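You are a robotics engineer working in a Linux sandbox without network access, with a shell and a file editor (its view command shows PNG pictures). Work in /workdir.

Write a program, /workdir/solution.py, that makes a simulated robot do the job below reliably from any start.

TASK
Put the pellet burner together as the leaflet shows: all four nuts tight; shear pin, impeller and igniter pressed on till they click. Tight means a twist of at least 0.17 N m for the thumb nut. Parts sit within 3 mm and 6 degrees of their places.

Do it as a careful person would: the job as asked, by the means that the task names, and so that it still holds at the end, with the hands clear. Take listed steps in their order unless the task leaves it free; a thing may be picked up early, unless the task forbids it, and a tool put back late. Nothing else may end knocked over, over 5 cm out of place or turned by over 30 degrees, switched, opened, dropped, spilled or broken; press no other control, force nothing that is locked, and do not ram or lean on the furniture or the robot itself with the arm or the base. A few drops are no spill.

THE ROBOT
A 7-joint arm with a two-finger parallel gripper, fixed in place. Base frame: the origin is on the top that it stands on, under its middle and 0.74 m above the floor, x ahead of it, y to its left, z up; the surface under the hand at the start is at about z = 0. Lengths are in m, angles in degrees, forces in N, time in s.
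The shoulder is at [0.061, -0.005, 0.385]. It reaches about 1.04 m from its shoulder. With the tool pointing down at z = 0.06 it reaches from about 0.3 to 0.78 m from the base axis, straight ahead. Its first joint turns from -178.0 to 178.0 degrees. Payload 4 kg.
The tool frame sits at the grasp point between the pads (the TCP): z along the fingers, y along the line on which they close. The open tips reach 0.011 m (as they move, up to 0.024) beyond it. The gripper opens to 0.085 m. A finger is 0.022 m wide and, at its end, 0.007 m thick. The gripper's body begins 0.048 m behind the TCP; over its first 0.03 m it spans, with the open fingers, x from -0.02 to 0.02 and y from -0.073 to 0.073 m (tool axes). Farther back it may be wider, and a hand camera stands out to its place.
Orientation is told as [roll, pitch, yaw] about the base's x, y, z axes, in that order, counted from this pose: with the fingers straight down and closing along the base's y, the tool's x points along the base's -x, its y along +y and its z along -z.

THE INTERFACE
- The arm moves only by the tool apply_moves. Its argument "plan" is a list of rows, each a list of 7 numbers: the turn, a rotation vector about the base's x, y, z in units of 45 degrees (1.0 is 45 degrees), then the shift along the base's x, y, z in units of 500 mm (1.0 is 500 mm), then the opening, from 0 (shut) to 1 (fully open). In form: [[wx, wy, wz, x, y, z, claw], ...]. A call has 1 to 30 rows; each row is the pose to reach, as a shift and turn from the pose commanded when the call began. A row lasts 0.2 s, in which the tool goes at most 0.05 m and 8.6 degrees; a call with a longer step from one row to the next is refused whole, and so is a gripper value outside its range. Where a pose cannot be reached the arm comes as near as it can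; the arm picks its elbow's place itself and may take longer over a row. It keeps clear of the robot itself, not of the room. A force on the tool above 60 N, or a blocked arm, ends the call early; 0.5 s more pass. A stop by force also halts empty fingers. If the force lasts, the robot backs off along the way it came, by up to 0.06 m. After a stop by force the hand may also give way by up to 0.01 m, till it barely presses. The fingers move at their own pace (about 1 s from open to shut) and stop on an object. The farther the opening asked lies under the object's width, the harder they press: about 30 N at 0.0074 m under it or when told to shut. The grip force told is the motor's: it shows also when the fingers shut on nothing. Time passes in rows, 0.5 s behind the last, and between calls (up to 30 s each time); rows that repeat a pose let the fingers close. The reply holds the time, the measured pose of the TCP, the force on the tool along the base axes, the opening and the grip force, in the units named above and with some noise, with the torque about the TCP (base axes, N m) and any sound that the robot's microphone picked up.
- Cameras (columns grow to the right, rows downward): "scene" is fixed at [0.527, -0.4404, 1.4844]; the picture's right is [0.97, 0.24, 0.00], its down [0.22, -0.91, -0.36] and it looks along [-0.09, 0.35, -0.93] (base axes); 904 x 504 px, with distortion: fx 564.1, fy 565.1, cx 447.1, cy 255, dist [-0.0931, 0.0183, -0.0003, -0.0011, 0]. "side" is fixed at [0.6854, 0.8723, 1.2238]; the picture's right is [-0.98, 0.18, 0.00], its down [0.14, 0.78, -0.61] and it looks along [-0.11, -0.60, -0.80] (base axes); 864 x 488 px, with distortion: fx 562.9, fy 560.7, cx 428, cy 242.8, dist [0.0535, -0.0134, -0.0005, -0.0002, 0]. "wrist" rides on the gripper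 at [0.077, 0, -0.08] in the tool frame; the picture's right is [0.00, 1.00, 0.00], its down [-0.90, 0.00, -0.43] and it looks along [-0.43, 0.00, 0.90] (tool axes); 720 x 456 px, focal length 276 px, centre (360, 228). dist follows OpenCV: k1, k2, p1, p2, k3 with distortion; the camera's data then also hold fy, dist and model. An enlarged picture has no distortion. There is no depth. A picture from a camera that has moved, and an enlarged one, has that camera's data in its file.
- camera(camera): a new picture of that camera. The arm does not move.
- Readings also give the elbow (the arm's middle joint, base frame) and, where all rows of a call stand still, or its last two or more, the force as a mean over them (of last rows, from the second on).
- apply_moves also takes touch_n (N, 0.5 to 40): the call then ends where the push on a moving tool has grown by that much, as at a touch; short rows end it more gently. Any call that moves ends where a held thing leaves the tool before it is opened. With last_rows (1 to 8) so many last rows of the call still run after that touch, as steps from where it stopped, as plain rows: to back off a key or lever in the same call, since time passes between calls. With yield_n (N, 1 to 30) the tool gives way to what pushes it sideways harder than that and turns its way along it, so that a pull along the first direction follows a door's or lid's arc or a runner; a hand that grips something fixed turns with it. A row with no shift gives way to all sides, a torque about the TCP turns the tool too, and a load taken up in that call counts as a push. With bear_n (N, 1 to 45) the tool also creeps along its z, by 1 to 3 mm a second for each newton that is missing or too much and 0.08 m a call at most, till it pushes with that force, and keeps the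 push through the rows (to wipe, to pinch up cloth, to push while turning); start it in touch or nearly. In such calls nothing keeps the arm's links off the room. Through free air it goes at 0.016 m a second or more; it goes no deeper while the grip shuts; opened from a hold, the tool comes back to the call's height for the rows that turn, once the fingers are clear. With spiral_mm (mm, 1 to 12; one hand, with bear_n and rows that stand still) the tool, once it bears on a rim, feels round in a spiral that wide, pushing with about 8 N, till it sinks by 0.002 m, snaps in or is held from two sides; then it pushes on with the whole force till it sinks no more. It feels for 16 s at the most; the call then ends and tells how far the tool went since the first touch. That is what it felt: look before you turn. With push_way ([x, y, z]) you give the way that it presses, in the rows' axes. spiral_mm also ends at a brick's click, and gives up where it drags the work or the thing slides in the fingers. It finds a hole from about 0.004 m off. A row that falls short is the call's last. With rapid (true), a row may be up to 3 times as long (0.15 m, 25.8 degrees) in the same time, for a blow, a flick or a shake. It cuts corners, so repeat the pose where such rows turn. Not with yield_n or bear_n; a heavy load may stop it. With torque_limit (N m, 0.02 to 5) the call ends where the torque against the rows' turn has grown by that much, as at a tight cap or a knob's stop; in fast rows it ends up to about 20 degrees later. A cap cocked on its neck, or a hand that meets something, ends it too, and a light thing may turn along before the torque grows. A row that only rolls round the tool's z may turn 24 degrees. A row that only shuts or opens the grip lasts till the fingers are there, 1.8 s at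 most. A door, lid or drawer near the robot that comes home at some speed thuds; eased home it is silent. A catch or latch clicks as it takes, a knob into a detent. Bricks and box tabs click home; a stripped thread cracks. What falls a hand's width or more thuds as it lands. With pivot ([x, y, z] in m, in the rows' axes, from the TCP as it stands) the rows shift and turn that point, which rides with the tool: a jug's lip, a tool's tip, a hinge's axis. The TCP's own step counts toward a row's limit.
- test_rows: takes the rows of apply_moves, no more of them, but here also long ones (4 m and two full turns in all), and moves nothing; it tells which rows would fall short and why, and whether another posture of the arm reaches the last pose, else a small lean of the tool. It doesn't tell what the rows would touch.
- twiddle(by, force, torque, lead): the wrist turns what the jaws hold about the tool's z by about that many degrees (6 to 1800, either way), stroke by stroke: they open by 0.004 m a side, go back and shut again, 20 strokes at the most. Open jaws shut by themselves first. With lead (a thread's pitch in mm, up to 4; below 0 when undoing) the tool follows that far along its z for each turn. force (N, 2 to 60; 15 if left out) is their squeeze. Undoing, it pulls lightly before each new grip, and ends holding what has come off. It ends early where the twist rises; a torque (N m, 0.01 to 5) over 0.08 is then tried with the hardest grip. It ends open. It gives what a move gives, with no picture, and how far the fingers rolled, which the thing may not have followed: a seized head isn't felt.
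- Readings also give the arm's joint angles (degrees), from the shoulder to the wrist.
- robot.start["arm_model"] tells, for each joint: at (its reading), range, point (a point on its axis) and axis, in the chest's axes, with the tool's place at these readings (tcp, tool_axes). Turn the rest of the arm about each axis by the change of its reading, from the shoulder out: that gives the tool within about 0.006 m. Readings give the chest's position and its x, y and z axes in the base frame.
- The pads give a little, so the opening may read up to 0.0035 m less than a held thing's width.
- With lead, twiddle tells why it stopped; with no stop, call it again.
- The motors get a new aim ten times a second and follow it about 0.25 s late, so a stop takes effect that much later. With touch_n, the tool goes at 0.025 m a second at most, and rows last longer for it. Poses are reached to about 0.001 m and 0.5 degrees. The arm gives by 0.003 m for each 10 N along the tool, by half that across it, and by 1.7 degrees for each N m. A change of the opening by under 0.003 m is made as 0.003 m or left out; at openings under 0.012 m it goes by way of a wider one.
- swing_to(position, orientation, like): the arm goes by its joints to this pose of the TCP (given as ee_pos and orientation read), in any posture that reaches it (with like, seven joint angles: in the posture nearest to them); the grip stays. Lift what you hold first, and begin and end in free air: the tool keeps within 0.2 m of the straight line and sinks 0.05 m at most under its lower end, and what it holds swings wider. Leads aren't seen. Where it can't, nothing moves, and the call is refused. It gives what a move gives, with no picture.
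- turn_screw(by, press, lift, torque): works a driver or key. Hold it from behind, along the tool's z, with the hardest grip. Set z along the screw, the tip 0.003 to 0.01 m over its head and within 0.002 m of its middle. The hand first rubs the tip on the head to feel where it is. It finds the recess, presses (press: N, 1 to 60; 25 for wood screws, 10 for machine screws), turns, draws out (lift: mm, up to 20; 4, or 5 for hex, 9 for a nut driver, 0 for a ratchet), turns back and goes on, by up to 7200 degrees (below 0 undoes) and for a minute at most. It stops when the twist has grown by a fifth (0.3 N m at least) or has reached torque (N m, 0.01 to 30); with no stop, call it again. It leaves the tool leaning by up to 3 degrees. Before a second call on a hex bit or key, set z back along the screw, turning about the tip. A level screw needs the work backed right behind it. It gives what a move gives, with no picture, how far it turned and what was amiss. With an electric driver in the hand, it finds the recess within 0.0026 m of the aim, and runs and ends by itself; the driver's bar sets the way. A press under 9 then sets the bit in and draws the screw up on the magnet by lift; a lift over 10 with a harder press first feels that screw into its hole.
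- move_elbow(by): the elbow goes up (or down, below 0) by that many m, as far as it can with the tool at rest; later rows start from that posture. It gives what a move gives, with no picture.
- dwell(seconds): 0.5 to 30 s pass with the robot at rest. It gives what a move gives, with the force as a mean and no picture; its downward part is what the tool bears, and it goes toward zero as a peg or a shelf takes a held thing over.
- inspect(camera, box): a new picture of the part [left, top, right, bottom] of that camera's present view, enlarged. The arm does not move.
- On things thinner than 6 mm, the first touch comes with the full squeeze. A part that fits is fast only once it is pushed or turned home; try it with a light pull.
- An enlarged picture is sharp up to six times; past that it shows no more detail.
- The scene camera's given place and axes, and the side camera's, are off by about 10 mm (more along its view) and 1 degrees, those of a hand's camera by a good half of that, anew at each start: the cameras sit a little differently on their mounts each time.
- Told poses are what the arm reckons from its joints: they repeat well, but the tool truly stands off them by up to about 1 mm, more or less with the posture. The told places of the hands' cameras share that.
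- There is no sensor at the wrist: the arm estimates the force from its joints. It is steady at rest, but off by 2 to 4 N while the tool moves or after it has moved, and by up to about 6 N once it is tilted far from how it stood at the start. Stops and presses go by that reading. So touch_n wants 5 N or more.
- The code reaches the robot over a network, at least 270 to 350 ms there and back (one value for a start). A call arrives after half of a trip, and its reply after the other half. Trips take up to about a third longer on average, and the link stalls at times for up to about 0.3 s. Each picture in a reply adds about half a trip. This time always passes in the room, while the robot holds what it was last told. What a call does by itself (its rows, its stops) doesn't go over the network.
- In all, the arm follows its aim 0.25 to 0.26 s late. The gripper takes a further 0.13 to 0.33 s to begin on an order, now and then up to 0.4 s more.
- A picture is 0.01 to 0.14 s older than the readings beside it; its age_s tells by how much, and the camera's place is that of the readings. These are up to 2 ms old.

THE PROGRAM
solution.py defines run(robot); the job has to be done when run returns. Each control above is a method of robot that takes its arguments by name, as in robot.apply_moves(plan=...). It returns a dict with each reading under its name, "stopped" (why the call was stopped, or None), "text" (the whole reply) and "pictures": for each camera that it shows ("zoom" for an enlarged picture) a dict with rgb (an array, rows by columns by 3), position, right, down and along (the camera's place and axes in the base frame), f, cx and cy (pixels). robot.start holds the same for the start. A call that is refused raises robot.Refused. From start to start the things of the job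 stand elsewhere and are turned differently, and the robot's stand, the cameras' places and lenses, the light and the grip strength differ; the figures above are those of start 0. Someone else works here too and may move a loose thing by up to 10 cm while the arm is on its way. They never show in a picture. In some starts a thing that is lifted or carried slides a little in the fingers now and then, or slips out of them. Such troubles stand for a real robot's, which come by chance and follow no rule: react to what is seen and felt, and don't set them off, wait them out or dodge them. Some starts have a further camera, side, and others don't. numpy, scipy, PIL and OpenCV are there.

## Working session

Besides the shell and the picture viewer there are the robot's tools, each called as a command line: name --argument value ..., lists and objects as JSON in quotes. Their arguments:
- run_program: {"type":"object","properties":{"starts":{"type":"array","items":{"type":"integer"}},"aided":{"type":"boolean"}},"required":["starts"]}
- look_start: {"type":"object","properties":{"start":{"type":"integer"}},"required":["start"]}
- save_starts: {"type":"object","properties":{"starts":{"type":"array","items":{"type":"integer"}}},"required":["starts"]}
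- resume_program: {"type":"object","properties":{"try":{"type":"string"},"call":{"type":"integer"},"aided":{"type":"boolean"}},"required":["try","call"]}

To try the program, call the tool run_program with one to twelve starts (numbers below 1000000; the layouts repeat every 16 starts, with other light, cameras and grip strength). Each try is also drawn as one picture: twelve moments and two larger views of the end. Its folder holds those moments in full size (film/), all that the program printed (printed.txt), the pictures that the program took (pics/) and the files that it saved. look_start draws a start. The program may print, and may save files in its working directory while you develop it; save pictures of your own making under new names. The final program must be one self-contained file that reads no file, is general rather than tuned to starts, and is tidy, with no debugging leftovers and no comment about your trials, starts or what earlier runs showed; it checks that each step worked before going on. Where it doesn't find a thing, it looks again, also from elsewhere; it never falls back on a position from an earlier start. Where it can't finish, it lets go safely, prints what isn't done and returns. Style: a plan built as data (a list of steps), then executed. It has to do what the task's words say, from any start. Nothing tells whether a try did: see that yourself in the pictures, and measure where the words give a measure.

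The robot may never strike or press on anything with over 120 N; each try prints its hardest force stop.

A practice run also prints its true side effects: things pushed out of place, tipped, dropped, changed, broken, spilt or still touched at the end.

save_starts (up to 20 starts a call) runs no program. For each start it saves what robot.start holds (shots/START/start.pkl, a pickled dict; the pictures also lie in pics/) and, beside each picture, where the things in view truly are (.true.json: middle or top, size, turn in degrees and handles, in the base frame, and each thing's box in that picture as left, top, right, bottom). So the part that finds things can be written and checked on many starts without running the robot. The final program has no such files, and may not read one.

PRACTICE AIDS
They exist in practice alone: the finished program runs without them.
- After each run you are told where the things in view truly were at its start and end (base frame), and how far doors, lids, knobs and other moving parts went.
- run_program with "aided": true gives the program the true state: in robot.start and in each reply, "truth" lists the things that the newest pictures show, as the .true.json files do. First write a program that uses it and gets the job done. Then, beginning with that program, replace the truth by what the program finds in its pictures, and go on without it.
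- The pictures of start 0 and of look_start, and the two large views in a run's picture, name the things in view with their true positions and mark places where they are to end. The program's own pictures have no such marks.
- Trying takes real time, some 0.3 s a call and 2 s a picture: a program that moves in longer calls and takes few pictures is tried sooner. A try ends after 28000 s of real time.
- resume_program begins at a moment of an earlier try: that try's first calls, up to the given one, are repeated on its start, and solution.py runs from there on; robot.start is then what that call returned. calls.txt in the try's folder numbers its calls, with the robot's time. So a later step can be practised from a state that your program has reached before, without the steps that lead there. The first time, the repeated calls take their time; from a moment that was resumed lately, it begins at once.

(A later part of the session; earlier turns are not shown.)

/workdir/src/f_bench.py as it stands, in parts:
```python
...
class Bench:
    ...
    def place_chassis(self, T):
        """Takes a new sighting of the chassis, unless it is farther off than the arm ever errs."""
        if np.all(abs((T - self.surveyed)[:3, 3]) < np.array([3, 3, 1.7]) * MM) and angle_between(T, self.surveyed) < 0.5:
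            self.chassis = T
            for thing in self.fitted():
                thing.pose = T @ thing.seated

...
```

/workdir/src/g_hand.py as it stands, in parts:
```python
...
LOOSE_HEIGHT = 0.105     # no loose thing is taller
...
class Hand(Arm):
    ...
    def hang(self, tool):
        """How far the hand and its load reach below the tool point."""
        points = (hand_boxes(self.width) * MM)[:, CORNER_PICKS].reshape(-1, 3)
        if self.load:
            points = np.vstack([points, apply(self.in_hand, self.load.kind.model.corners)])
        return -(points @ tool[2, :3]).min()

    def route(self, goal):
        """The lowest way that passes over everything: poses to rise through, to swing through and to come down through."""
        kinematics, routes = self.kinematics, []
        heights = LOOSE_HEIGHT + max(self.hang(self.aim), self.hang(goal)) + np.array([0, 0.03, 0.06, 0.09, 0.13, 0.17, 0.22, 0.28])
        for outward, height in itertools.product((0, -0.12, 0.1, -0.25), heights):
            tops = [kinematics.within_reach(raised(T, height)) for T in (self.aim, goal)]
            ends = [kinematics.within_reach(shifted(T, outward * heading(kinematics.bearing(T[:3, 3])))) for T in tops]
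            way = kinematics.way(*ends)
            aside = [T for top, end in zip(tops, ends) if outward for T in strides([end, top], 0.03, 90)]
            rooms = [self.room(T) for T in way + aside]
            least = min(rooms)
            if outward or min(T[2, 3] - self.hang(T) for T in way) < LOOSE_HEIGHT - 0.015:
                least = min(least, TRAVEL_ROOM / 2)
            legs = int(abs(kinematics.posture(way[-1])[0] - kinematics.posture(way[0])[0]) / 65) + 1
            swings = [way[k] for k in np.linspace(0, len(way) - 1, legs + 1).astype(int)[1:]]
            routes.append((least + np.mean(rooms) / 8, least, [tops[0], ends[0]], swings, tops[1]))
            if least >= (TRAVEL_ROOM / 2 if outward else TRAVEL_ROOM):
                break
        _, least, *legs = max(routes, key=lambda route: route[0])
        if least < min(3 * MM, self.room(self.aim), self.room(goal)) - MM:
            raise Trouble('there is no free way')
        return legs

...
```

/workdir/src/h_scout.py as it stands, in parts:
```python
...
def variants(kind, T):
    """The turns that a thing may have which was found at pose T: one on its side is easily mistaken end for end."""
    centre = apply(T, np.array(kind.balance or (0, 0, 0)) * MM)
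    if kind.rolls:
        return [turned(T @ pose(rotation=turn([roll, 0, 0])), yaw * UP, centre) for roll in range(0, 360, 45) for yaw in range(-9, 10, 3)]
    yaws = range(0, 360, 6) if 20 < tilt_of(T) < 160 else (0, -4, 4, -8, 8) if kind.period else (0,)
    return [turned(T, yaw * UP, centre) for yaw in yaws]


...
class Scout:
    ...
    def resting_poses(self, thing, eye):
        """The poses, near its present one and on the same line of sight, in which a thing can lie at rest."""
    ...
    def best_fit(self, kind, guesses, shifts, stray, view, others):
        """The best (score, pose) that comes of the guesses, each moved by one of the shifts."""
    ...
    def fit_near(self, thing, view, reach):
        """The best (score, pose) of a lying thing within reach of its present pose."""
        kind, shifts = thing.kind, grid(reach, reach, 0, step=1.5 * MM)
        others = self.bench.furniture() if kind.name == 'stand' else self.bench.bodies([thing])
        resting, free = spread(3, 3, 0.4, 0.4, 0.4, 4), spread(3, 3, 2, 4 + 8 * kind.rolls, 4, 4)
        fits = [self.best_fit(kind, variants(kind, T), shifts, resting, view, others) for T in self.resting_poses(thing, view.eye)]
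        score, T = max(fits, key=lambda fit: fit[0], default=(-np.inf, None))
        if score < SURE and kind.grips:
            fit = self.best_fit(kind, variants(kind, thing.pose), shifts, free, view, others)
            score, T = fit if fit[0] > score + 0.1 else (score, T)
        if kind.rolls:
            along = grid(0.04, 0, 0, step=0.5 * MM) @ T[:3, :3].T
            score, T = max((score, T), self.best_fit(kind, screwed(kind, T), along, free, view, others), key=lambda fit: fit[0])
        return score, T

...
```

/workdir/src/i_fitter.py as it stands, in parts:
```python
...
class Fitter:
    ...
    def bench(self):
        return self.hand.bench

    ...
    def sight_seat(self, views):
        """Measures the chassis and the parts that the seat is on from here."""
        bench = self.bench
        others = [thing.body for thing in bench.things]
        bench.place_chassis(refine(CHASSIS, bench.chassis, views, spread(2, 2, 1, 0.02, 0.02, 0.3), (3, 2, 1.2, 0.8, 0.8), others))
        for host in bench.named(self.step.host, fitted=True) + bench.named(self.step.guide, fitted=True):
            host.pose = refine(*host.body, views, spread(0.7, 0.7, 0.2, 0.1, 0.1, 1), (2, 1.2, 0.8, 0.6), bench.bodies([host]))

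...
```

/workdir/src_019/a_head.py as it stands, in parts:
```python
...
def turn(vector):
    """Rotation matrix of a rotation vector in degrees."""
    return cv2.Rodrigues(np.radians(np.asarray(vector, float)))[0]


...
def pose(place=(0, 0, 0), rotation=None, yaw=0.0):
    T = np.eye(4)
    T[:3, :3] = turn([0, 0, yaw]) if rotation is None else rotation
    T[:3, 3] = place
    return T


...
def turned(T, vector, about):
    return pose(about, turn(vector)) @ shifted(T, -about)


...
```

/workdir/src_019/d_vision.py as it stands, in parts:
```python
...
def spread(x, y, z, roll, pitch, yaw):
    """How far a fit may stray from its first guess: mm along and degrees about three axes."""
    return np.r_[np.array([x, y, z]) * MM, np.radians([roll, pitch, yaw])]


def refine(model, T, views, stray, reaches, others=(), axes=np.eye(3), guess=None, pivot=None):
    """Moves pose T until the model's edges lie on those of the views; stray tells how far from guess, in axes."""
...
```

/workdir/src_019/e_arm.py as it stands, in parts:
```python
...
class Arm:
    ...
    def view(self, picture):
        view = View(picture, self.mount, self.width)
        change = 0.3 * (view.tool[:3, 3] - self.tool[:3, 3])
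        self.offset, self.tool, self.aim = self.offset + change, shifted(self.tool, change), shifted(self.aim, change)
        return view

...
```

```bash
cd /workdir; dev/ed.sh <<'E'
sub('src/g_hand.py', """        heights = LOOSE_HEIGHT + max(self.hang(self.aim), self.hang(goal)) + np.array([0, 0.03, 0.06, 0.09, 0.13, 0.17, 0.22, 0.28])
""", """        lowest = LOOSE_HEIGHT + max(self.hang(self.aim), self.hang(goal))
        heights = lowest + np.array([0, 0.03, 0.06, 0.09, 0.13, 0.17, 0.22, 0.28])
""")
sub('src/h_scout.py', """        return [turned(T @ pose(rotation=turn([roll, 0, 0])), yaw * UP, centre) for roll in range(0, 360, 45) for yaw in range(-9, 10, 3)]
""", """        return [turned(T @ pose(rotation=turn([roll, 0, 0])), yaw * UP, centre)
                for roll in range(0, 360, 45) for yaw in range(-9, 10, 3)]
""")
sub('src/h_scout.py', """        fits = [self.best_fit(kind, variants(kind, T), shifts, resting, view, others) for T in self.resting_poses(thing, view.eye)]
""", """        fits = [self.best_fit(kind, variants(kind, T), shifts, resting, view, others)
                for T in self.resting_poses(thing, view.eye)]
""")
sub('src/i_fitter.py', """        bench.place_chassis(refine(CHASSIS, bench.chassis, views, spread(2, 2, 1, 0.02, 0.02, 0.3), (3, 2, 1.2, 0.8, 0.8), others))
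""", """        stray = spread(2, 2, 1, 0.02, 0.02, 0.3)
        bench.place_chassis(refine(CHASSIS, bench.chassis, views, stray, (3, 2, 1.2, 0.8, 0.8), others))
""")
E
sed -n '/def screw_down/,$p' src/i_fitter.py; dev/build.sh dev/z_log.py
```

```text
    def screw_down(self, nut):
        """Turns the nut down its stud, stroke by stroke, until it has withstood the pads twice."""
        hand, stroke, width = self.hand, best_stroke(self.bench, nut), nut.kind.grips[0].width * MM
        height, sunk, stops = self.height_of(nut), 0.0, 0
        hand.travel(backed(stroke[0], 0.03))
        hand.grip(width + STROKE_PLAY)
        self.reach_in(backed(stroke[0], 0.03), stroke[0])
        hand.load_width = width
        hand.grip(0.0)
        squeeze = max(0.0, width - 8 * MM * NUT_SQUEEZE / max(hand.reply['grip_force'], 1))
        hand.grip(width + STROKE_PLAY)
        while stops < 2 and sunk < height + 2.5:
            poses = [shifted(T, -min(sunk, height) * MM * UP) for T in stroke]
            hand.go(poses[round(angle_between(hand.aim, poses[0]) / STROKE_STEP)::-1])
            hand.grip(squeeze)
            if not hand.holds():
                break
            path = [hand.aim @ inverse(poses[0]) @ T for T in poses[1:]]
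            if sunk > height - 0.9:
                stops += self.rides_over(path) and hand.reply['grip_force'] * CORNER_LEVER > TIGHT
            else:
                hand.go(path)
            sunk += PITCH * angle_between(hand.tool, poses[0]) / 360
            hand.grip(width + STROKE_PLAY)
        hand.grip(width + STROKE_PLAY)
        hand.go([backed(hand.aim, 0.025)])
        self.check(nut, 0 if stops == 2 else self.step.tight)
        if stops < 2:
            raise Trouble('the nut does not come tight')
2426 solution.py
```

run_program --starts '[38,39,40,41,42,43,44,45,46,47,48,49]'

```text
start 38: the program ran to its end; ended at 1949 s after 982 calls; force stops 0; side effects: none; picture: runs/022_start38/film.png
truly, at the start (base frame, m): fire pot middle [0.552, 0.023, 0.03], turned -43.0 degrees; flame spreader middle [0.322, -0.208, 0.023], turned 81.0 degrees; combustion fan middle [0.153, 0.538, 0.013], turned -69.0 degrees; fan guard middle [0.381, 0.809, 0.004], turned -114.0 degrees; auger motor middle [0.332, 0.607, 0.037], turned -107.0 degrees; nylon bearing middle [0.464, 0.555, 0.014], turned -52.0 degrees; auger middle [0.449, 0.394, 0.02], turned -93.0 degrees; auger cover middle [0.562, 0.688, 0.024], turned -59.0 degrees; pellet funnel middle [0.392, -0.001, 0.023], turned 16.0 degrees; thumb nut middle [0.131, 0.381, 0.012], turned -164.0 degrees; thumb nut middle [0.463, 0.139, 0.012], turned -140.0 degrees; thumb nut middle [0.203, 0.086, 0.012], turned 93.0 degrees; thumb nut middle [0.292, -0.083, 0.012], turned -106.0 degrees; igniter rod middle [0.288, 0.058, 0.046], turned -84.0 degrees; cooling impeller middle [0.104, 0.651, 0.011], turned -80.0 degrees; shear pin middle [0.293, 0.018, 0.054], turned -84.0 degrees
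truly, at the end (base frame, m): fire pot middle [0.28, 0.208, 0.045], turned 90.0 degrees; flame spreader middle [0.281, 0.209, 0.089], turned 170.0 degrees; combustion fan middle [0.358, 0.34, 0.072], turned -90.0 degrees; fan guard middle [0.358, 0.34, 0.089], turned 0.0 degrees; auger motor middle [0.28, 0.448, 0.097], turned -90.0 degrees; nylon bearing middle [0.281, 0.384, 0.074], turned -90.0 degrees; auger middle [0.28, 0.341, 0.078], turned -90.0 degrees; auger cover middle [0.28, 0.308, 0.084], turned -90.0 degrees; pellet funnel middle [0.28, 0.343, 0.12], turned 91.0 degrees; thumb nut middle [0.382, 0.316, 0.104], turned 121.0 degrees; thumb nut middle [0.334, 0.364, 0.104], turned -138.0 degrees; thumb nut middle [0.218, 0.208, 0.074], turned 115.0 degrees; thumb nut middle [0.342, 0.208, 0.074], turned -75.0 degrees; igniter rod middle [0.325, 0.162, 0.05], turned -70.0 degrees; cooling impeller middle [0.286, 0.465, 0.133], turned -111.0 degrees; shear pin middle [0.279, 0.422, 0.082], turned -20.0 degrees
nut: the fingers met something on their way
bearing: the bearing cannot be fitted as it is held
The burner is put together.

start 39: the program ran to its end; ended at 2118 s after 1163 calls; force stops 0; side effects: none; picture: runs/022_start39/film.png
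truly, at the start (base frame, m): fire pot middle [0.161, -0.423, 0.03], turned 1.0 degrees; flame spreader middle [0.335, -0.516, 0.023], turned 2.0 degrees; combustion fan middle [0.233, 0.386, 0.013], turned 145.0 degrees; fan guard middle [0.135, 0.315, 0.004], turned -118.0 degrees; auger motor middle [0.327, 0.179, 0.037], turned -110.0 degrees; nylon bearing middle [0.278, 0.304, 0.014], turned -1.0 degrees; auger middle [0.428, 0.202, 0.014], turned 87.0 degrees; auger cover middle [0.542, 0.203, 0.024], turned 120.0 degrees; pellet funnel middle [0.468, -0.207, 0.023], turned -25.0 degrees; thumb nut middle [0.111, -0.279, 0.012], turned 85.0 degrees; thumb nut middle [0.383, -0.298, 0.012], turned 173.0 degrees; thumb nut middle [0.112, -0.142, 0.012], turned 140.0 degrees; thumb nut middle [0.403, -0.481, 0.012], turned -48.0 degrees; igniter rod middle [0.299, -0.336, 0.046], turned -96.0 degrees; cooling impeller middle [0.462, 0.419, 0.011], turned 180.0 degrees; shear pin middle [0.294, -0.375, 0.054], turned -96.0 degrees
truly, at the end (base frame, m): fire pot middle [0.28, -0.192, 0.045], turned 90.0 degrees; flame spreader middle [0.281, -0.192, 0.089], turned 11.0 degrees; combustion fan middle [0.359, -0.061, 0.072], turned 90.0 degrees; fan guard middle [0.359, -0.061, 0.089], turned -180.0 degrees; auger motor middle [0.281, 0.048, 0.097], turned -90.0 degrees; nylon bearing middle [0.28, -0.016, 0.074], turned -89.0 degrees; auger middle [0.282, -0.06, 0.078], turned -89.0 degrees; auger cover middle [0.279, -0.092, 0.084], turned -90.0 degrees; pellet funnel middle [0.28, -0.058, 0.12], turned 0.0 degrees; thumb nut middle [0.342, -0.192, 0.074], turned 96.0 degrees; thumb nut middle [0.333, -0.036, 0.104], turned -150.0 degrees; thumb nut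 middle [0.218, -0.192, 0.074], turned 119.0 degrees; thumb nut middle [0.382, -0.084, 0.104], turned -107.0 degrees; igniter rod middle [0.325, -0.238, 0.05], turned -80.0 degrees; cooling impeller middle [0.287, 0.066, 0.133], turned 151.0 degrees; shear pin middle [0.281, 0.023, 0.083], turned 19.0 degrees
fan: the fingers met something on their way
nut: the nut needs another hold
bearing: the bearing does not go in
bearing: the bearing does not go in
The burner is put together.

start 40: the program ran to its end; ended at 1907 s after 995 calls; force stops 0; side effects: none; picture: runs/022_start40/film.png
truly, at the start (base frame, m): fire pot middle [0.342, -0.534, 0.03], turned -170.0 degrees; flame spreader middle [0.21, -0.623, 0.023], turned 116.0 degrees; combustion fan middle [0.168, 0.153, 0.013], turned -63.0 degrees; fan guard middle [0.371, 0.344, 0.004], turned -105.0 degrees; auger motor middle [0.282, 0.135, 0.037], turned -103.0 degrees; nylon bearing middle [0.001, 0.278, 0.014], turned -146.0 degrees; auger middle [0.362, -0.055, 0.014], turned 88.0 degrees; auger cover middle [0.433, 0.195, 0.024], turned 35.0 degrees; pellet funnel middle [0.373, -0.285, 0.023], turned -177.0 degrees; thumb nut middle [0.034, -0.415, 0.012], turned 26.0 degrees; thumb nut middle [0.041, -0.253, 0.012], turned -151.0 degrees; thumb nut middle [0.427, -0.433, 0.012], turned 148.0 degrees; thumb nut middle [0.069, -0.641, 0.012], turned 71.0 degrees; igniter rod middle [0.16, -0.469, 0.046], turned -87.0 degrees; cooling impeller middle [0.19, 0.29, 0.011], turned 104.0 degrees; shear pin middle [0.162, -0.509, 0.054], turned -87.0 degrees
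truly, at the end (base frame, m): fire pot middle [0.229, -0.242, 0.044], turned -90.0 degrees; flame spreader middle [0.229, -0.242, 0.089], turned 129.0 degrees; combustion fan middle [0.308, -0.11, 0.072], turned 180.0 degrees; fan guard middle [0.309, -0.11, 0.089], turned 180.0 degrees; auger motor middle [0.231, -0.002, 0.097], turned -90.0 degrees; nylon bearing middle [0.23, -0.066, 0.074], turned 90.0 degrees; auger middle [0.231, -0.11, 0.078], turned -90.0 degrees; auger cover middle [0.23, -0.143, 0.084], turned -90.0 degrees; pellet funnel middle [0.231, -0.109, 0.12], turned -180.0 degrees; thumb nut middle [0.332, -0.135, 0.104], turned 55.0 degrees; thumb nut middle [0.168, -0.242, 0.074], turned -159.0 degrees; thumb nut middle [0.283, -0.086, 0.104], turned 149.0 degrees; thumb nut middle [0.292, -0.242, 0.074], turned 72.0 degrees; igniter rod middle [0.275, -0.288, 0.05], turned -60.0 degrees; cooling impeller middle [0.237, 0.015, 0.133], turned 40.0 degrees; shear pin middle [0.231, -0.028, 0.083], turned -138.0 degrees
auger: the auger needs another hold
auger: the auger needs another hold
impeller: a swing was stopped: the held thing left the tool; the commanded pose is now the measured one
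The burner is put together.

start 41: the program ran to its end; ended at 4403 s after 2083 calls; force stops 0; side effects: none; picture: runs/022_start41/film.png
truly, at the start (base frame, m): fire pot middle [0.526, -0.303, 0.03], turned -80.0 degrees; flame spreader middle [0.324, -0.486, 0.023], turned -52.0 degrees; combustion fan middle [0.328, 0.352, 0.013], turned -154.0 degrees; fan guard middle [0.161, 0.307, 0.004], turned -124.0 degrees; auger motor middle [0.31, 0.181, 0.037], turned 119.0 degrees; nylon bearing middle [0.452, 0.354, 0.014], turned -9.0 degrees; auger middle [0.441, 0.006, 0.02], turned -85.0 degrees; auger cover middle [0.432, 0.22, 0.024], turned -90.0 degrees; pellet funnel middle [0.288, -0.377, 0.023], turned 174.0 degrees; thumb nut middle [0.073, -0.478, 0.012], turned 114.0 degrees; thumb nut middle [0.108, -0.16, 0.012], turned 173.0 degrees; thumb nut middle [0.142, -0.086, 0.012], turned -73.0 degrees; thumb nut middle [0.239, -0.539, 0.012], turned 176.0 degrees; igniter rod middle [0.183, -0.34, 0.046], turned -94.0 degrees; cooling impeller middle [0.509, 0.275, 0.011], turned -179.0 degrees; shear pin middle [0.18, -0.38, 0.054], turned -94.0 degrees
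truly, at the end (base frame, m): fire pot middle [0.281, -0.192, 0.045], turned -90.0 degrees; flame spreader middle [0.324, -0.486, 0.023], turned -52.0 degrees; combustion fan middle [0.358, -0.06, 0.073], turned 180.0 degrees; fan guard middle [0.359, -0.06, 0.089], turned 180.0 degrees; auger motor middle [0.28, 0.048, 0.097], turned -90.0 degrees; nylon bearing middle [0.28, -0.006, 0.073], turned 100.0 degrees; auger middle [0.292, 0.042, 0.127], turned -95.0 degrees; auger cover middle [0.432, 0.22, 0.024], turned -90.0 degrees; pellet funnel middle [0.288, -0.377, 0.023], turned 174.0 degrees; thumb nut middle [0.333, -0.035, 0.104], turned 168.0 degrees; thumb nut middle [0.342, -0.192, 0.074], turned -171.0 degrees; thumb nut middle [0.218, -0.192, 0.074], turned -90.0 degrees; thumb nut middle [0.383, -0.085, 0.104], turned -163.0 degrees; igniter rod middle [0.183, -0.34, 0.046], turned -94.0 degrees; cooling impeller middle [0.509, 0.275, 0.011], turned -179.0 degrees; shear pin middle [0.18, -0.38, 0.054], turned -94.0 degrees
guard: the fingers did not close on the guard
guard: the guard was not where it had been
auger: the auger cannot be fitted as it is held
auger: a swing was stopped: the held thing left the tool; the commanded pose is now the measured one
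bearing: the bearing does not sit in its place
bearing: the bearing can be neither held nor pushed
bearing: the bearing can be neither held nor pushed
bearing: the bearing can be neither held nor pushed
bearing: the bearing can be neither held nor pushed
bearing: the fingers did not close on the bearing
bearing: the fingers did not close on the bearing
bearing: the fingers did not close on the bearing
bearing: the bearing needs another hold
bearing: the bearing was not where it had been
bearing: the bearing needs another hold
bearing: the bearing was not where it had been
bearing: the bearing was not where it had been
bearing: the bearing was not where it had been
Stopped, as the bearing could not be fitted. Not fitted: bearing, motor, auger, pin, impeller, cover, igniter, spreader, funnel.

start 42: the program ran to its end; ended at 2225 s after 1175 calls; force stops 0; side effects: none; picture: runs/022_start42/film.png
truly, at the start (base frame, m): fire pot middle [0.235, 0.177, 0.03], turned -160.0 degrees; flame spreader middle [0.074, 0.241, 0.023], turned -117.0 degrees; combustion fan middle [0.771, 0.499, 0.013], turned -141.0 degrees; fan guard middle [0.882, 0.477, 0.004], turned 8.0 degrees; auger motor middle [0.773, 0.246, 0.037], turned 76.0 degrees; nylon bearing middle [0.766, 0.116, 0.014], turned 66.0 degrees; auger middle [0.594, 0.129, 0.02], turned 177.0 degrees; auger cover middle [0.789, 0.007, 0.024], turned -126.0 degrees; pellet funnel middle [0.421, 0.131, 0.023], turned 90.0 degrees; thumb nut middle [0.298, 0.348, 0.012], turned 70.0 degrees; thumb nut middle [0.33, 0.492, 0.012], turned -159.0 degrees; thumb nut middle [0.494, 0.421, 0.012], turned 118.0 degrees; thumb nut middle [0.242, 0.578, 0.012], turned 179.0 degrees;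 igniter rod middle [0.205, 0.347, 0.046], turned -171.0 degrees; cooling impeller middle [0.961, 0.211, 0.011], turned 167.0 degrees; shear pin middle [0.166, 0.341, 0.054], turned -171.0 degrees
truly, at the end (base frame, m): fire pot middle [0.408, 0.319, 0.045], turned 180.0 degrees; flame spreader middle [0.409, 0.32, 0.089], turned -160.0 degrees; combustion fan middle [0.54, 0.242, 0.073], turned -90.0 degrees; fan guard middle [0.54, 0.242, 0.089], turned 90.0 degrees; auger motor middle [0.649, 0.321, 0.097], turned 180.0 degrees; nylon bearing middle [0.584, 0.32, 0.074], turned 180.0 degrees; auger middle [0.54, 0.321, 0.078], turned -180.0 degrees; auger cover middle [0.507, 0.319, 0.084], turned -180.0 degrees; pellet funnel middle [0.541, 0.32, 0.12], turned 90.0 degrees; thumb nut middle [0.516, 0.217, 0.104], turned 4.0 degrees; thumb nut middle [0.408, 0.382, 0.074], turned -68.0 degrees; thumb nut middle [0.408, 0.258, 0.074], turned 31.0 degrees; thumb nut middle [0.565, 0.266, 0.104], turned 120.0 degrees; igniter rod middle [0.362, 0.275, 0.05], turned 160.0 degrees; cooling impeller middle [0.666, 0.315, 0.133], turned 100.0 degrees; shear pin middle [0.623, 0.321, 0.083], turned 99.0 degrees
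fan: the fan did not come up
nut: a swing was stopped: the held thing left the tool; the commanded pose is now the measured one
nut: the fingers did not close on the nut
nut: the nut was not where it had been
pin: the pin does not go in
pin: the pin does not click
The burner is put together.

start 43: the program ran to its end; ended at 1863 s after 972 calls; force stops 0; side effects: none; picture: runs/022_start43/film.png
truly, at the start (base frame, m): fire pot middle [0.748, -0.132, 0.03], turned 138.0 degrees; flame spreader middle [0.925, -0.15, 0.023], turned 15.0 degrees; combustion fan middle [0.309, -0.164, 0.013], turned 71.0 degrees; fan guard middle [0.107, 0.294, 0.004], turned 109.0 degrees; auger motor middle [0.306, 0.137, 0.037], turned -29.0 degrees; nylon bearing middle [0.365, 0.223, 0.014], turned -127.0 degrees; auger middle [0.535, 0.127, 0.02], turned -56.0 degrees; auger cover middle [0.389, 0.341, 0.024], turned -5.0 degrees; pellet funnel middle [0.63, -0.293, 0.023], turned -56.0 degrees; thumb nut middle [0.476, -0.332, 0.012], turned -82.0 degrees; thumb nut middle [0.58, -0.436, 0.012], turned 163.0 degrees; thumb nut middle [0.361, -0.254, 0.012], turned 87.0 degrees; thumb nut middle [0.809, -0.328, 0.012], turned 131.0 degrees; igniter rod middle [0.686, -0.342, 0.046], turned -42.0 degrees; cooling impeller middle [0.196, 0.189, 0.011], turned -60.0 degrees; shear pin middle [0.716, -0.368, 0.054], turned -42.0 degrees
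truly, at the end (base frame, m): fire pot middle [0.547, -0.15, 0.044], turned 135.0 degrees; flame spreader middle [0.547, -0.151, 0.089], turned 107.0 degrees; combustion fan middle [0.508, -0.001, 0.072], turned 45.0 degrees; fan guard middle [0.508, -0.002, 0.089], turned -45.0 degrees; auger motor middle [0.376, 0.02, 0.097], turned -45.0 degrees; nylon bearing middle [0.421, -0.025, 0.074], turned 135.0 degrees; auger middle [0.453, -0.056, 0.078], turned -45.0 degrees; auger cover middle [0.476, -0.079, 0.084], turned -45.0 degrees; pellet funnel middle [0.452, -0.055, 0.12], turned -45.0 degrees; thumb nut middle [0.473, -0.002, 0.104], turned -78.0 degrees; thumb nut middle [0.59, -0.106, 0.074], turned 153.0 degrees; thumb nut middle [0.542, -0.002, 0.104], turned 100.0 degrees; thumb nut middle [0.502, -0.194, 0.074], turned 153.0 degrees; igniter rod middle [0.61, -0.151, 0.05], turned -25.0 degrees; cooling impeller middle [0.368, 0.037, 0.133], turned -105.0 degrees; shear pin middle [0.394, 0.002, 0.083], turned -65.0 degrees
bearing: the bearing does not go in
The burner is put together.

start 44: the program ran to its end; ended at 1881 s after 960 calls; force stops 0; side effects: none; picture: runs/022_start44/film.png
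truly, at the start (base frame, m): fire pot middle [0.224, -0.248, 0.03], turned -98.0 degrees; flame spreader middle [0.142, -0.515, 0.023], turned 86.0 degrees; combustion fan middle [0.238, 0.083, 0.013], turned -25.0 degrees; fan guard middle [0.458, 0.358, 0.004], turned 13.0 degrees; auger motor middle [0.809, 0.159, 0.037], turned 9.0 degrees; nylon bearing middle [0.513, 0.155, 0.014], turned -92.0 degrees; auger middle [0.46, -0.162, 0.02], turned -140.0 degrees; auger cover middle [0.598, 0.087, 0.024], turned -106.0 degrees; pellet funnel middle [0.096, -0.413, 0.023], turned -171.0 degrees; thumb nut middle [0.312, -0.319, 0.012], turned -161.0 degrees; thumb nut middle [0.087, -0.188, 0.012], turned -78.0 degrees; thumb nut middle [-0.054, -0.148, 0.012], turned -79.0 degrees; thumb nut middle [0.398, -0.42, 0.012], turned 74.0 degrees; igniter rod middle [0.059, -0.305, 0.046], turned -149.0 degrees; cooling impeller middle [0.765, 0.046, 0.011], turned -24.0 degrees; shear pin middle [0.025, -0.325, 0.054], turned -149.0 degrees
truly, at the end (base frame, m): fire pot middle [0.274, -0.121, 0.044], turned 45.0 degrees; flame spreader middle [0.275, -0.122, 0.089], turned 175.0 degrees; combustion fan middle [0.423, -0.083, 0.072], turned -45.0 degrees; fan guard middle [0.424, -0.083, 0.089], turned -45.0 degrees; auger motor middle [0.444, 0.048, 0.097], turned -134.0 degrees; nylon bearing middle [0.399, 0.002, 0.074], turned -135.0 degrees; auger middle [0.368, -0.029, 0.078], turned -135.0 degrees; auger cover middle [0.345, -0.051, 0.084], turned -135.0 degrees; pellet funnel middle [0.369, -0.026, 0.12], turned -134.0 degrees; thumb nut middle [0.423, -0.049, 0.104], turned -151.0 degrees; thumb nut middle [0.318, -0.165, 0.074], turned -70.0 degrees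; thumb nut middle [0.231, -0.078, 0.074], turned -21.0 degrees; thumb nut middle [0.423, -0.118, 0.104], turned 149.0 degrees; igniter rod middle [0.274, -0.186, 0.05], turned -106.0 degrees; cooling impeller middle [0.461, 0.055, 0.133], turned -24.0 degrees; shear pin middle [0.426, 0.029, 0.082], turned -8.0 degrees
The burner is put together.

start 45: the program ran to its end; ended at 1846 s after 931 calls; force stops 0; side effects: none; picture: runs/022_start45/film.png
truly, at the start (base frame, m): fire pot middle [0.657, -0.079, 0.03], turned -2.0 degrees; flame spreader middle [0.846, 0.038, 0.023], turned 177.0 degrees; combustion fan middle [0.322, -0.101, 0.013], turned 95.0 degrees; fan guard middle [0.098, 0.264, 0.004], turned 58.0 degrees; auger motor middle [0.249, 0.235, 0.037], turned 53.0 degrees; nylon bearing middle [0.08, 0.413, 0.014], turned -79.0 degrees; auger middle [0.447, 0.213, 0.02], turned -54.0 degrees; auger cover middle [0.252, 0.425, 0.024], turned -133.0 degrees; pellet funnel middle [0.625, 0.063, 0.023], turned -53.0 degrees; thumb nut middle [0.564, 0.019, 0.012], turned 48.0 degrees; thumb nut middle [0.441, -0.301, 0.012], turned -49.0 degrees; thumb nut middle [0.761, -0.332, 0.012], turned 133.0 degrees; thumb nut middle [0.737, -0.154, 0.012], turned -178.0 degrees; igniter rod middle [0.676, -0.24, 0.046], turned -46.0 degrees; cooling impeller middle [0.316, 0.353, 0.011], turned -133.0 degrees; shear pin middle [0.704, -0.269, 0.054], turned -46.0 degrees
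truly, at the end (base frame, m): fire pot middle [0.476, -0.079, 0.044], turned -45.0 degrees; flame spreader middle [0.476, -0.079, 0.089], turned 112.0 degrees; combustion fan middle [0.438, 0.069, 0.073], turned -135.0 degrees; fan guard middle [0.437, 0.069, 0.089], turned 45.0 degrees; auger motor middle [0.305, 0.09, 0.097], turned -45.0 degrees; nylon bearing middle [0.35, 0.045, 0.074], turned -45.0 degrees; auger middle [0.381, 0.013, 0.078], turned -45.0 degrees; auger cover middle [0.405, -0.009, 0.084], turned -45.0 degrees; pellet funnel middle [0.38, 0.015, 0.12], turned -45.0 degrees; thumb nut middle [0.519, -0.035, 0.074], turned -40.0 degrees; thumb nut middle [0.402, 0.069, 0.104], turned -26.0 degrees; thumb nut middle [0.431, -0.123, 0.074], turned 51.0 degrees; thumb nut middle [0.472, 0.069, 0.104], turned 168.0 degrees; igniter rod middle [0.54, -0.08, 0.05], turned -41.0 degrees; cooling impeller middle [0.297, 0.106, 0.133], turned -165.0 degrees; shear pin middle [0.323, 0.071, 0.083], turned 155.0 degrees
The burner is put together.

start 46: the program ran to its end; ended at 1895 s after 985 calls; force stops 0; side effects: none; picture: runs/022_start46/film.png
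truly, at the start (base frame, m): fire pot middle [0.363, -0.485, 0.03], turned -70.0 degrees; flame spreader middle [0.429, -0.685, 0.023], turned 101.0 degrees; combustion fan middle [0.471, -0.056, 0.013], turned -89.0 degrees; fan guard middle [0.357, 0.032, 0.004], turned 20.0 degrees; auger motor middle [0.59, 0.104, 0.037], turned 11.0 degrees; auger middle [0.458, -0.214, 0.02], turned -104.0 degrees; auger cover middle [0.447, 0.093, 0.024], turned -100.0 degrees; pellet funnel middle [0.495, -0.49, 0.023], turned 68.0 degrees; thumb nut middle [0.081, -0.266, 0.012], turned -89.0 degrees; thumb nut middle [0.233, -0.723, 0.012], turned -172.0 degrees; thumb nut middle [0.499, -0.575, 0.012], turned -154.0 degrees; thumb nut middle [0.132, -0.597, 0.012], turned -20.0 degrees; igniter rod middle [0.199, -0.543, 0.046], turned -77.0 degrees; cooling impeller middle [0.243, 0.141, 0.011], turned -172.0 degrees; shear pin middle [0.208, -0.582, 0.054], turned -77.0 degrees; leaflet middle [0.629, -0.192, 0.133], turned -89.0 degrees
truly, at the end (base frame, m): fire pot middle [0.28, -0.342, 0.045], turned -90.0 degrees; flame spreader middle [0.281, -0.342, 0.089], turned 64.0 degrees; combustion fan middle [0.358, -0.21, 0.072], turned -90.0 degrees; fan guard middle [0.358, -0.21, 0.089], turned 0.0 degrees; auger motor middle [0.281, -0.103, 0.097], turned -90.0 degrees; nylon bearing middle [0.281, -0.166, 0.074], turned -90.0 degrees; auger middle [0.281, -0.21, 0.078], turned -89.0 degrees; auger cover middle [0.281, -0.242, 0.084], turned -90.0 degrees; pellet funnel middle [0.28, -0.208, 0.12], turned 91.0 degrees; thumb nut middle [0.218, -0.342, 0.074], turned -107.0 degrees; thumb nut middle [0.342, -0.342, 0.074], turned -169.0 degrees; thumb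 nut middle [0.383, -0.234, 0.104], turned 172.0 degrees; thumb nut middle [0.333, -0.186, 0.104], turned 57.0 degrees; igniter rod middle [0.325, -0.388, 0.05], turned -45.0 degrees; cooling impeller middle [0.287, -0.086, 0.133], turned 130.0 degrees; shear pin middle [0.281, -0.129, 0.083], turned -70.0 degrees
bearing: the bearing cannot be fitted as it is held
The burner is put together.

start 47: the program ran to its end; ended at 2188 s after 1155 calls; force stops 0; side effects: none; picture: runs/022_start47/film.png
truly, at the start (base frame, m): fire pot middle [0.355, -0.493, 0.03], turned -92.0 degrees; flame spreader middle [0.163, -0.45, 0.023], turned 165.0 degrees; combustion fan middle [0.386, 0.19, 0.013], turned -8.0 degrees; fan guard middle [0.202, 0.265, 0.004], turned 84.0 degrees; auger motor middle [0.296, 0.016, 0.037], turned -88.0 degrees; nylon bearing middle [0.416, 0.036, 0.014], turned 134.0 degrees; auger middle [0.457, -0.208, 0.02], turned -95.0 degrees; auger cover middle [0.506, 0.136, 0.024], turned -24.0 degrees; pellet funnel middle [0.409, -0.585, 0.023], turned -175.0 degrees; thumb nut middle [0.042, -0.631, 0.012], turned 17.0 degrees; thumb nut middle [0.406, -0.663, 0.012], turned 61.0 degrees; thumb nut middle [0.48, -0.415, 0.012], turned -17.0 degrees; thumb nut middle [0.289, -0.724, 0.012], turned 22.0 degrees; igniter rod middle [0.216, -0.534, 0.046], turned -103.0 degrees; cooling impeller middle [0.169, 0.105, 0.011], turned -121.0 degrees; shear pin middle [0.207, -0.573, 0.054], turned -103.0 degrees
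truly, at the end (base frame, m): fire pot middle [0.28, -0.342, 0.045], turned -90.0 degrees; flame spreader middle [0.279, -0.342, 0.089], turned -175.0 degrees; combustion fan middle [0.358, -0.21, 0.072], turned 0.0 degrees; fan guard middle [0.358, -0.211, 0.089], turned 0.0 degrees; auger motor middle [0.28, -0.101, 0.097], turned -90.0 degrees; nylon bearing middle [0.28, -0.166, 0.074], turned 90.0 degrees; auger middle [0.28, -0.21, 0.078], turned -90.0 degrees; auger cover middle [0.28, -0.242, 0.084], turned -90.0 degrees; pellet funnel middle [0.28, -0.208, 0.12], turned -90.0 degrees; thumb nut middle [0.383, -0.234, 0.104], turned 45.0 degrees; thumb nut middle [0.218, -0.342, 0.074], turned 19.0 degrees; thumb nut middle [0.334, -0.186, 0.104], turned -37.0 degrees; thumb nut middle [0.342, -0.342, 0.074], turned 48.0 degrees; igniter rod middle [0.325, -0.388, 0.05], turned -89.0 degrees; cooling impeller middle [0.286, -0.084, 0.133], turned -180.0 degrees; shear pin middle [0.28, -0.127, 0.083], turned -113.0 degrees
pot: a move was stopped: stopped in row 2: the held thing left the tool; the commanded pose is now the measured one
nut: the nut did not come up
motor: a swing was stopped: the held thing left the tool; the commanded pose is now the measured one
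The burner is put together.

start 48: the program ran to its end; ended at 1851 s after 943 calls; force stops 0; side effects: none; picture: runs/022_start48/film.png
truly, at the start (base frame, m): fire pot middle [0.319, -0.224, 0.03], turned 66.0 degrees; flame spreader middle [-0.031, -0.194, 0.023], turned 45.0 degrees; combustion fan middle [0.441, 0.285, 0.013], turned -157.0 degrees; fan guard middle [0.61, 0.409, 0.004], turned -59.0 degrees; auger motor middle [0.64, 0.185, 0.037], turned -135.0 degrees; nylon bearing middle [0.752, -0.002, 0.014], turned -143.0 degrees; auger middle [0.547, -0.092, 0.02], turned 50.0 degrees; auger cover middle [0.868, 0.065, 0.024], turned 116.0 degrees; pellet funnel middle [0.236, 0.013, 0.023], turned -77.0 degrees; thumb nut middle [0.336, -0.418, 0.012], turned -100.0 degrees; thumb nut middle [0.277, -0.334, 0.012], turned -35.0 degrees; thumb nut middle [0.249, -0.075, 0.012], turned 116.0 degrees; thumb nut middle [0.205, -0.429, 0.012], turned -177.0 degrees; igniter rod middle [0.183, -0.236, 0.046], turned -116.0 degrees; cooling impeller middle [0.736, 0.24, 0.011], turned 152.0 degrees; shear pin middle [0.165, -0.272, 0.054], turned -116.0 degrees
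truly, at the end (base frame, m): fire pot middle [0.345, -0.051, 0.044], turned 45.0 degrees; flame spreader middle [0.345, -0.051, 0.089], turned -164.0 degrees; combustion fan middle [0.494, -0.013, 0.072], turned 135.0 degrees; fan guard middle [0.494, -0.014, 0.089], turned -135.0 degrees; auger motor middle [0.516, 0.119, 0.097], turned -135.0 degrees; nylon bearing middle [0.469, 0.074, 0.074], turned -135.0 degrees; auger middle [0.439, 0.044, 0.078], turned -136.0 degrees; auger cover middle [0.416, 0.02, 0.084], turned -135.0 degrees; pellet funnel middle [0.441, 0.044, 0.12], turned -45.0 degrees; thumb nut middle [0.389, -0.095, 0.074], turned -34.0 degrees; thumb nut middle [0.494, 0.022, 0.104], turned -7.0 degrees; thumb nut middle [0.301, -0.007, 0.074], turned -165.0 degrees; thumb nut middle [0.494, -0.047, 0.104], turned -139.0 degrees; igniter rod middle [0.344, -0.115, 0.05], turned -75.0 degrees; cooling impeller middle [0.532, 0.127, 0.133], turned 145.0 degrees; shear pin middle [0.497, 0.101, 0.083], turned -19.0 degrees
The burner is put together.

start 49: the program ran to its end; ended at 1810 s after 937 calls; force stops 0; side effects: none; picture: runs/022_start49/film.png
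truly, at the start (base frame, m): fire pot middle [0.036, -0.246, 0.03], turned 167.0 degrees; flame spreader middle [0.334, -0.316, 0.023], turned -80.0 degrees; combustion fan middle [0.318, 0.178, 0.013], turned 154.0 degrees; fan guard middle [0.199, 0.242, 0.004], turned -38.0 degrees; auger motor middle [0.286, 0.384, 0.037], turned -172.0 degrees; nylon bearing middle [0.418, 0.265, 0.014], turned 170.0 degrees; auger middle [0.457, -0.184, 0.019], turned -68.0 degrees; auger cover middle [0.504, 0.235, 0.024], turned 89.0 degrees; pellet funnel middle [0.472, -0.331, 0.023], turned 145.0 degrees; thumb nut middle [0.148, -0.398, 0.012], turned -54.0 degrees; thumb nut middle [0.212, -0.468, 0.012], turned 137.0 degrees; thumb nut middle [0.257, -0.626, 0.012], turned -51.0 degrees; thumb nut middle [0.345, -0.613, 0.012], turned 51.0 degrees; igniter rod middle [0.385, -0.414, 0.046], turned -57.0 degrees; cooling impeller middle [0.34, 0.282, 0.011], turned -151.0 degrees; shear pin middle [0.407, -0.447, 0.054], turned -57.0 degrees
truly, at the end (base frame, m): fire pot middle [0.281, -0.192, 0.045], turned 90.0 degrees; flame spreader middle [0.281, -0.193, 0.089], turned -76.0 degrees; combustion fan middle [0.359, -0.06, 0.072], turned 90.0 degrees; fan guard middle [0.358, -0.06, 0.089], turned -90.0 degrees; auger motor middle [0.281, 0.048, 0.097], turned -89.0 degrees; nylon bearing middle [0.281, -0.016, 0.074], turned 90.0 degrees; auger middle [0.281, -0.06, 0.078], turned -90.0 degrees; auger cover middle [0.28, -0.091, 0.084], turned -90.0 degrees; pellet funnel middle [0.281, -0.057, 0.12], turned -180.0 degrees; thumb nut middle [0.342, -0.192, 0.074], turned -40.0 degrees; thumb nut middle [0.383, -0.085, 0.104], turned 159.0 degrees; thumb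 nut middle [0.218, -0.192, 0.074], turned -104.0 degrees; thumb nut middle [0.334, -0.036, 0.104], turned 76.0 degrees; igniter rod middle [0.325, -0.238, 0.05], turned -40.0 degrees; cooling impeller middle [0.287, 0.065, 0.133], turned 171.0 degrees; shear pin middle [0.281, 0.022, 0.083], turned 50.0 degrees
funnel: the funnel was not where it had been
The burner is put together.
```

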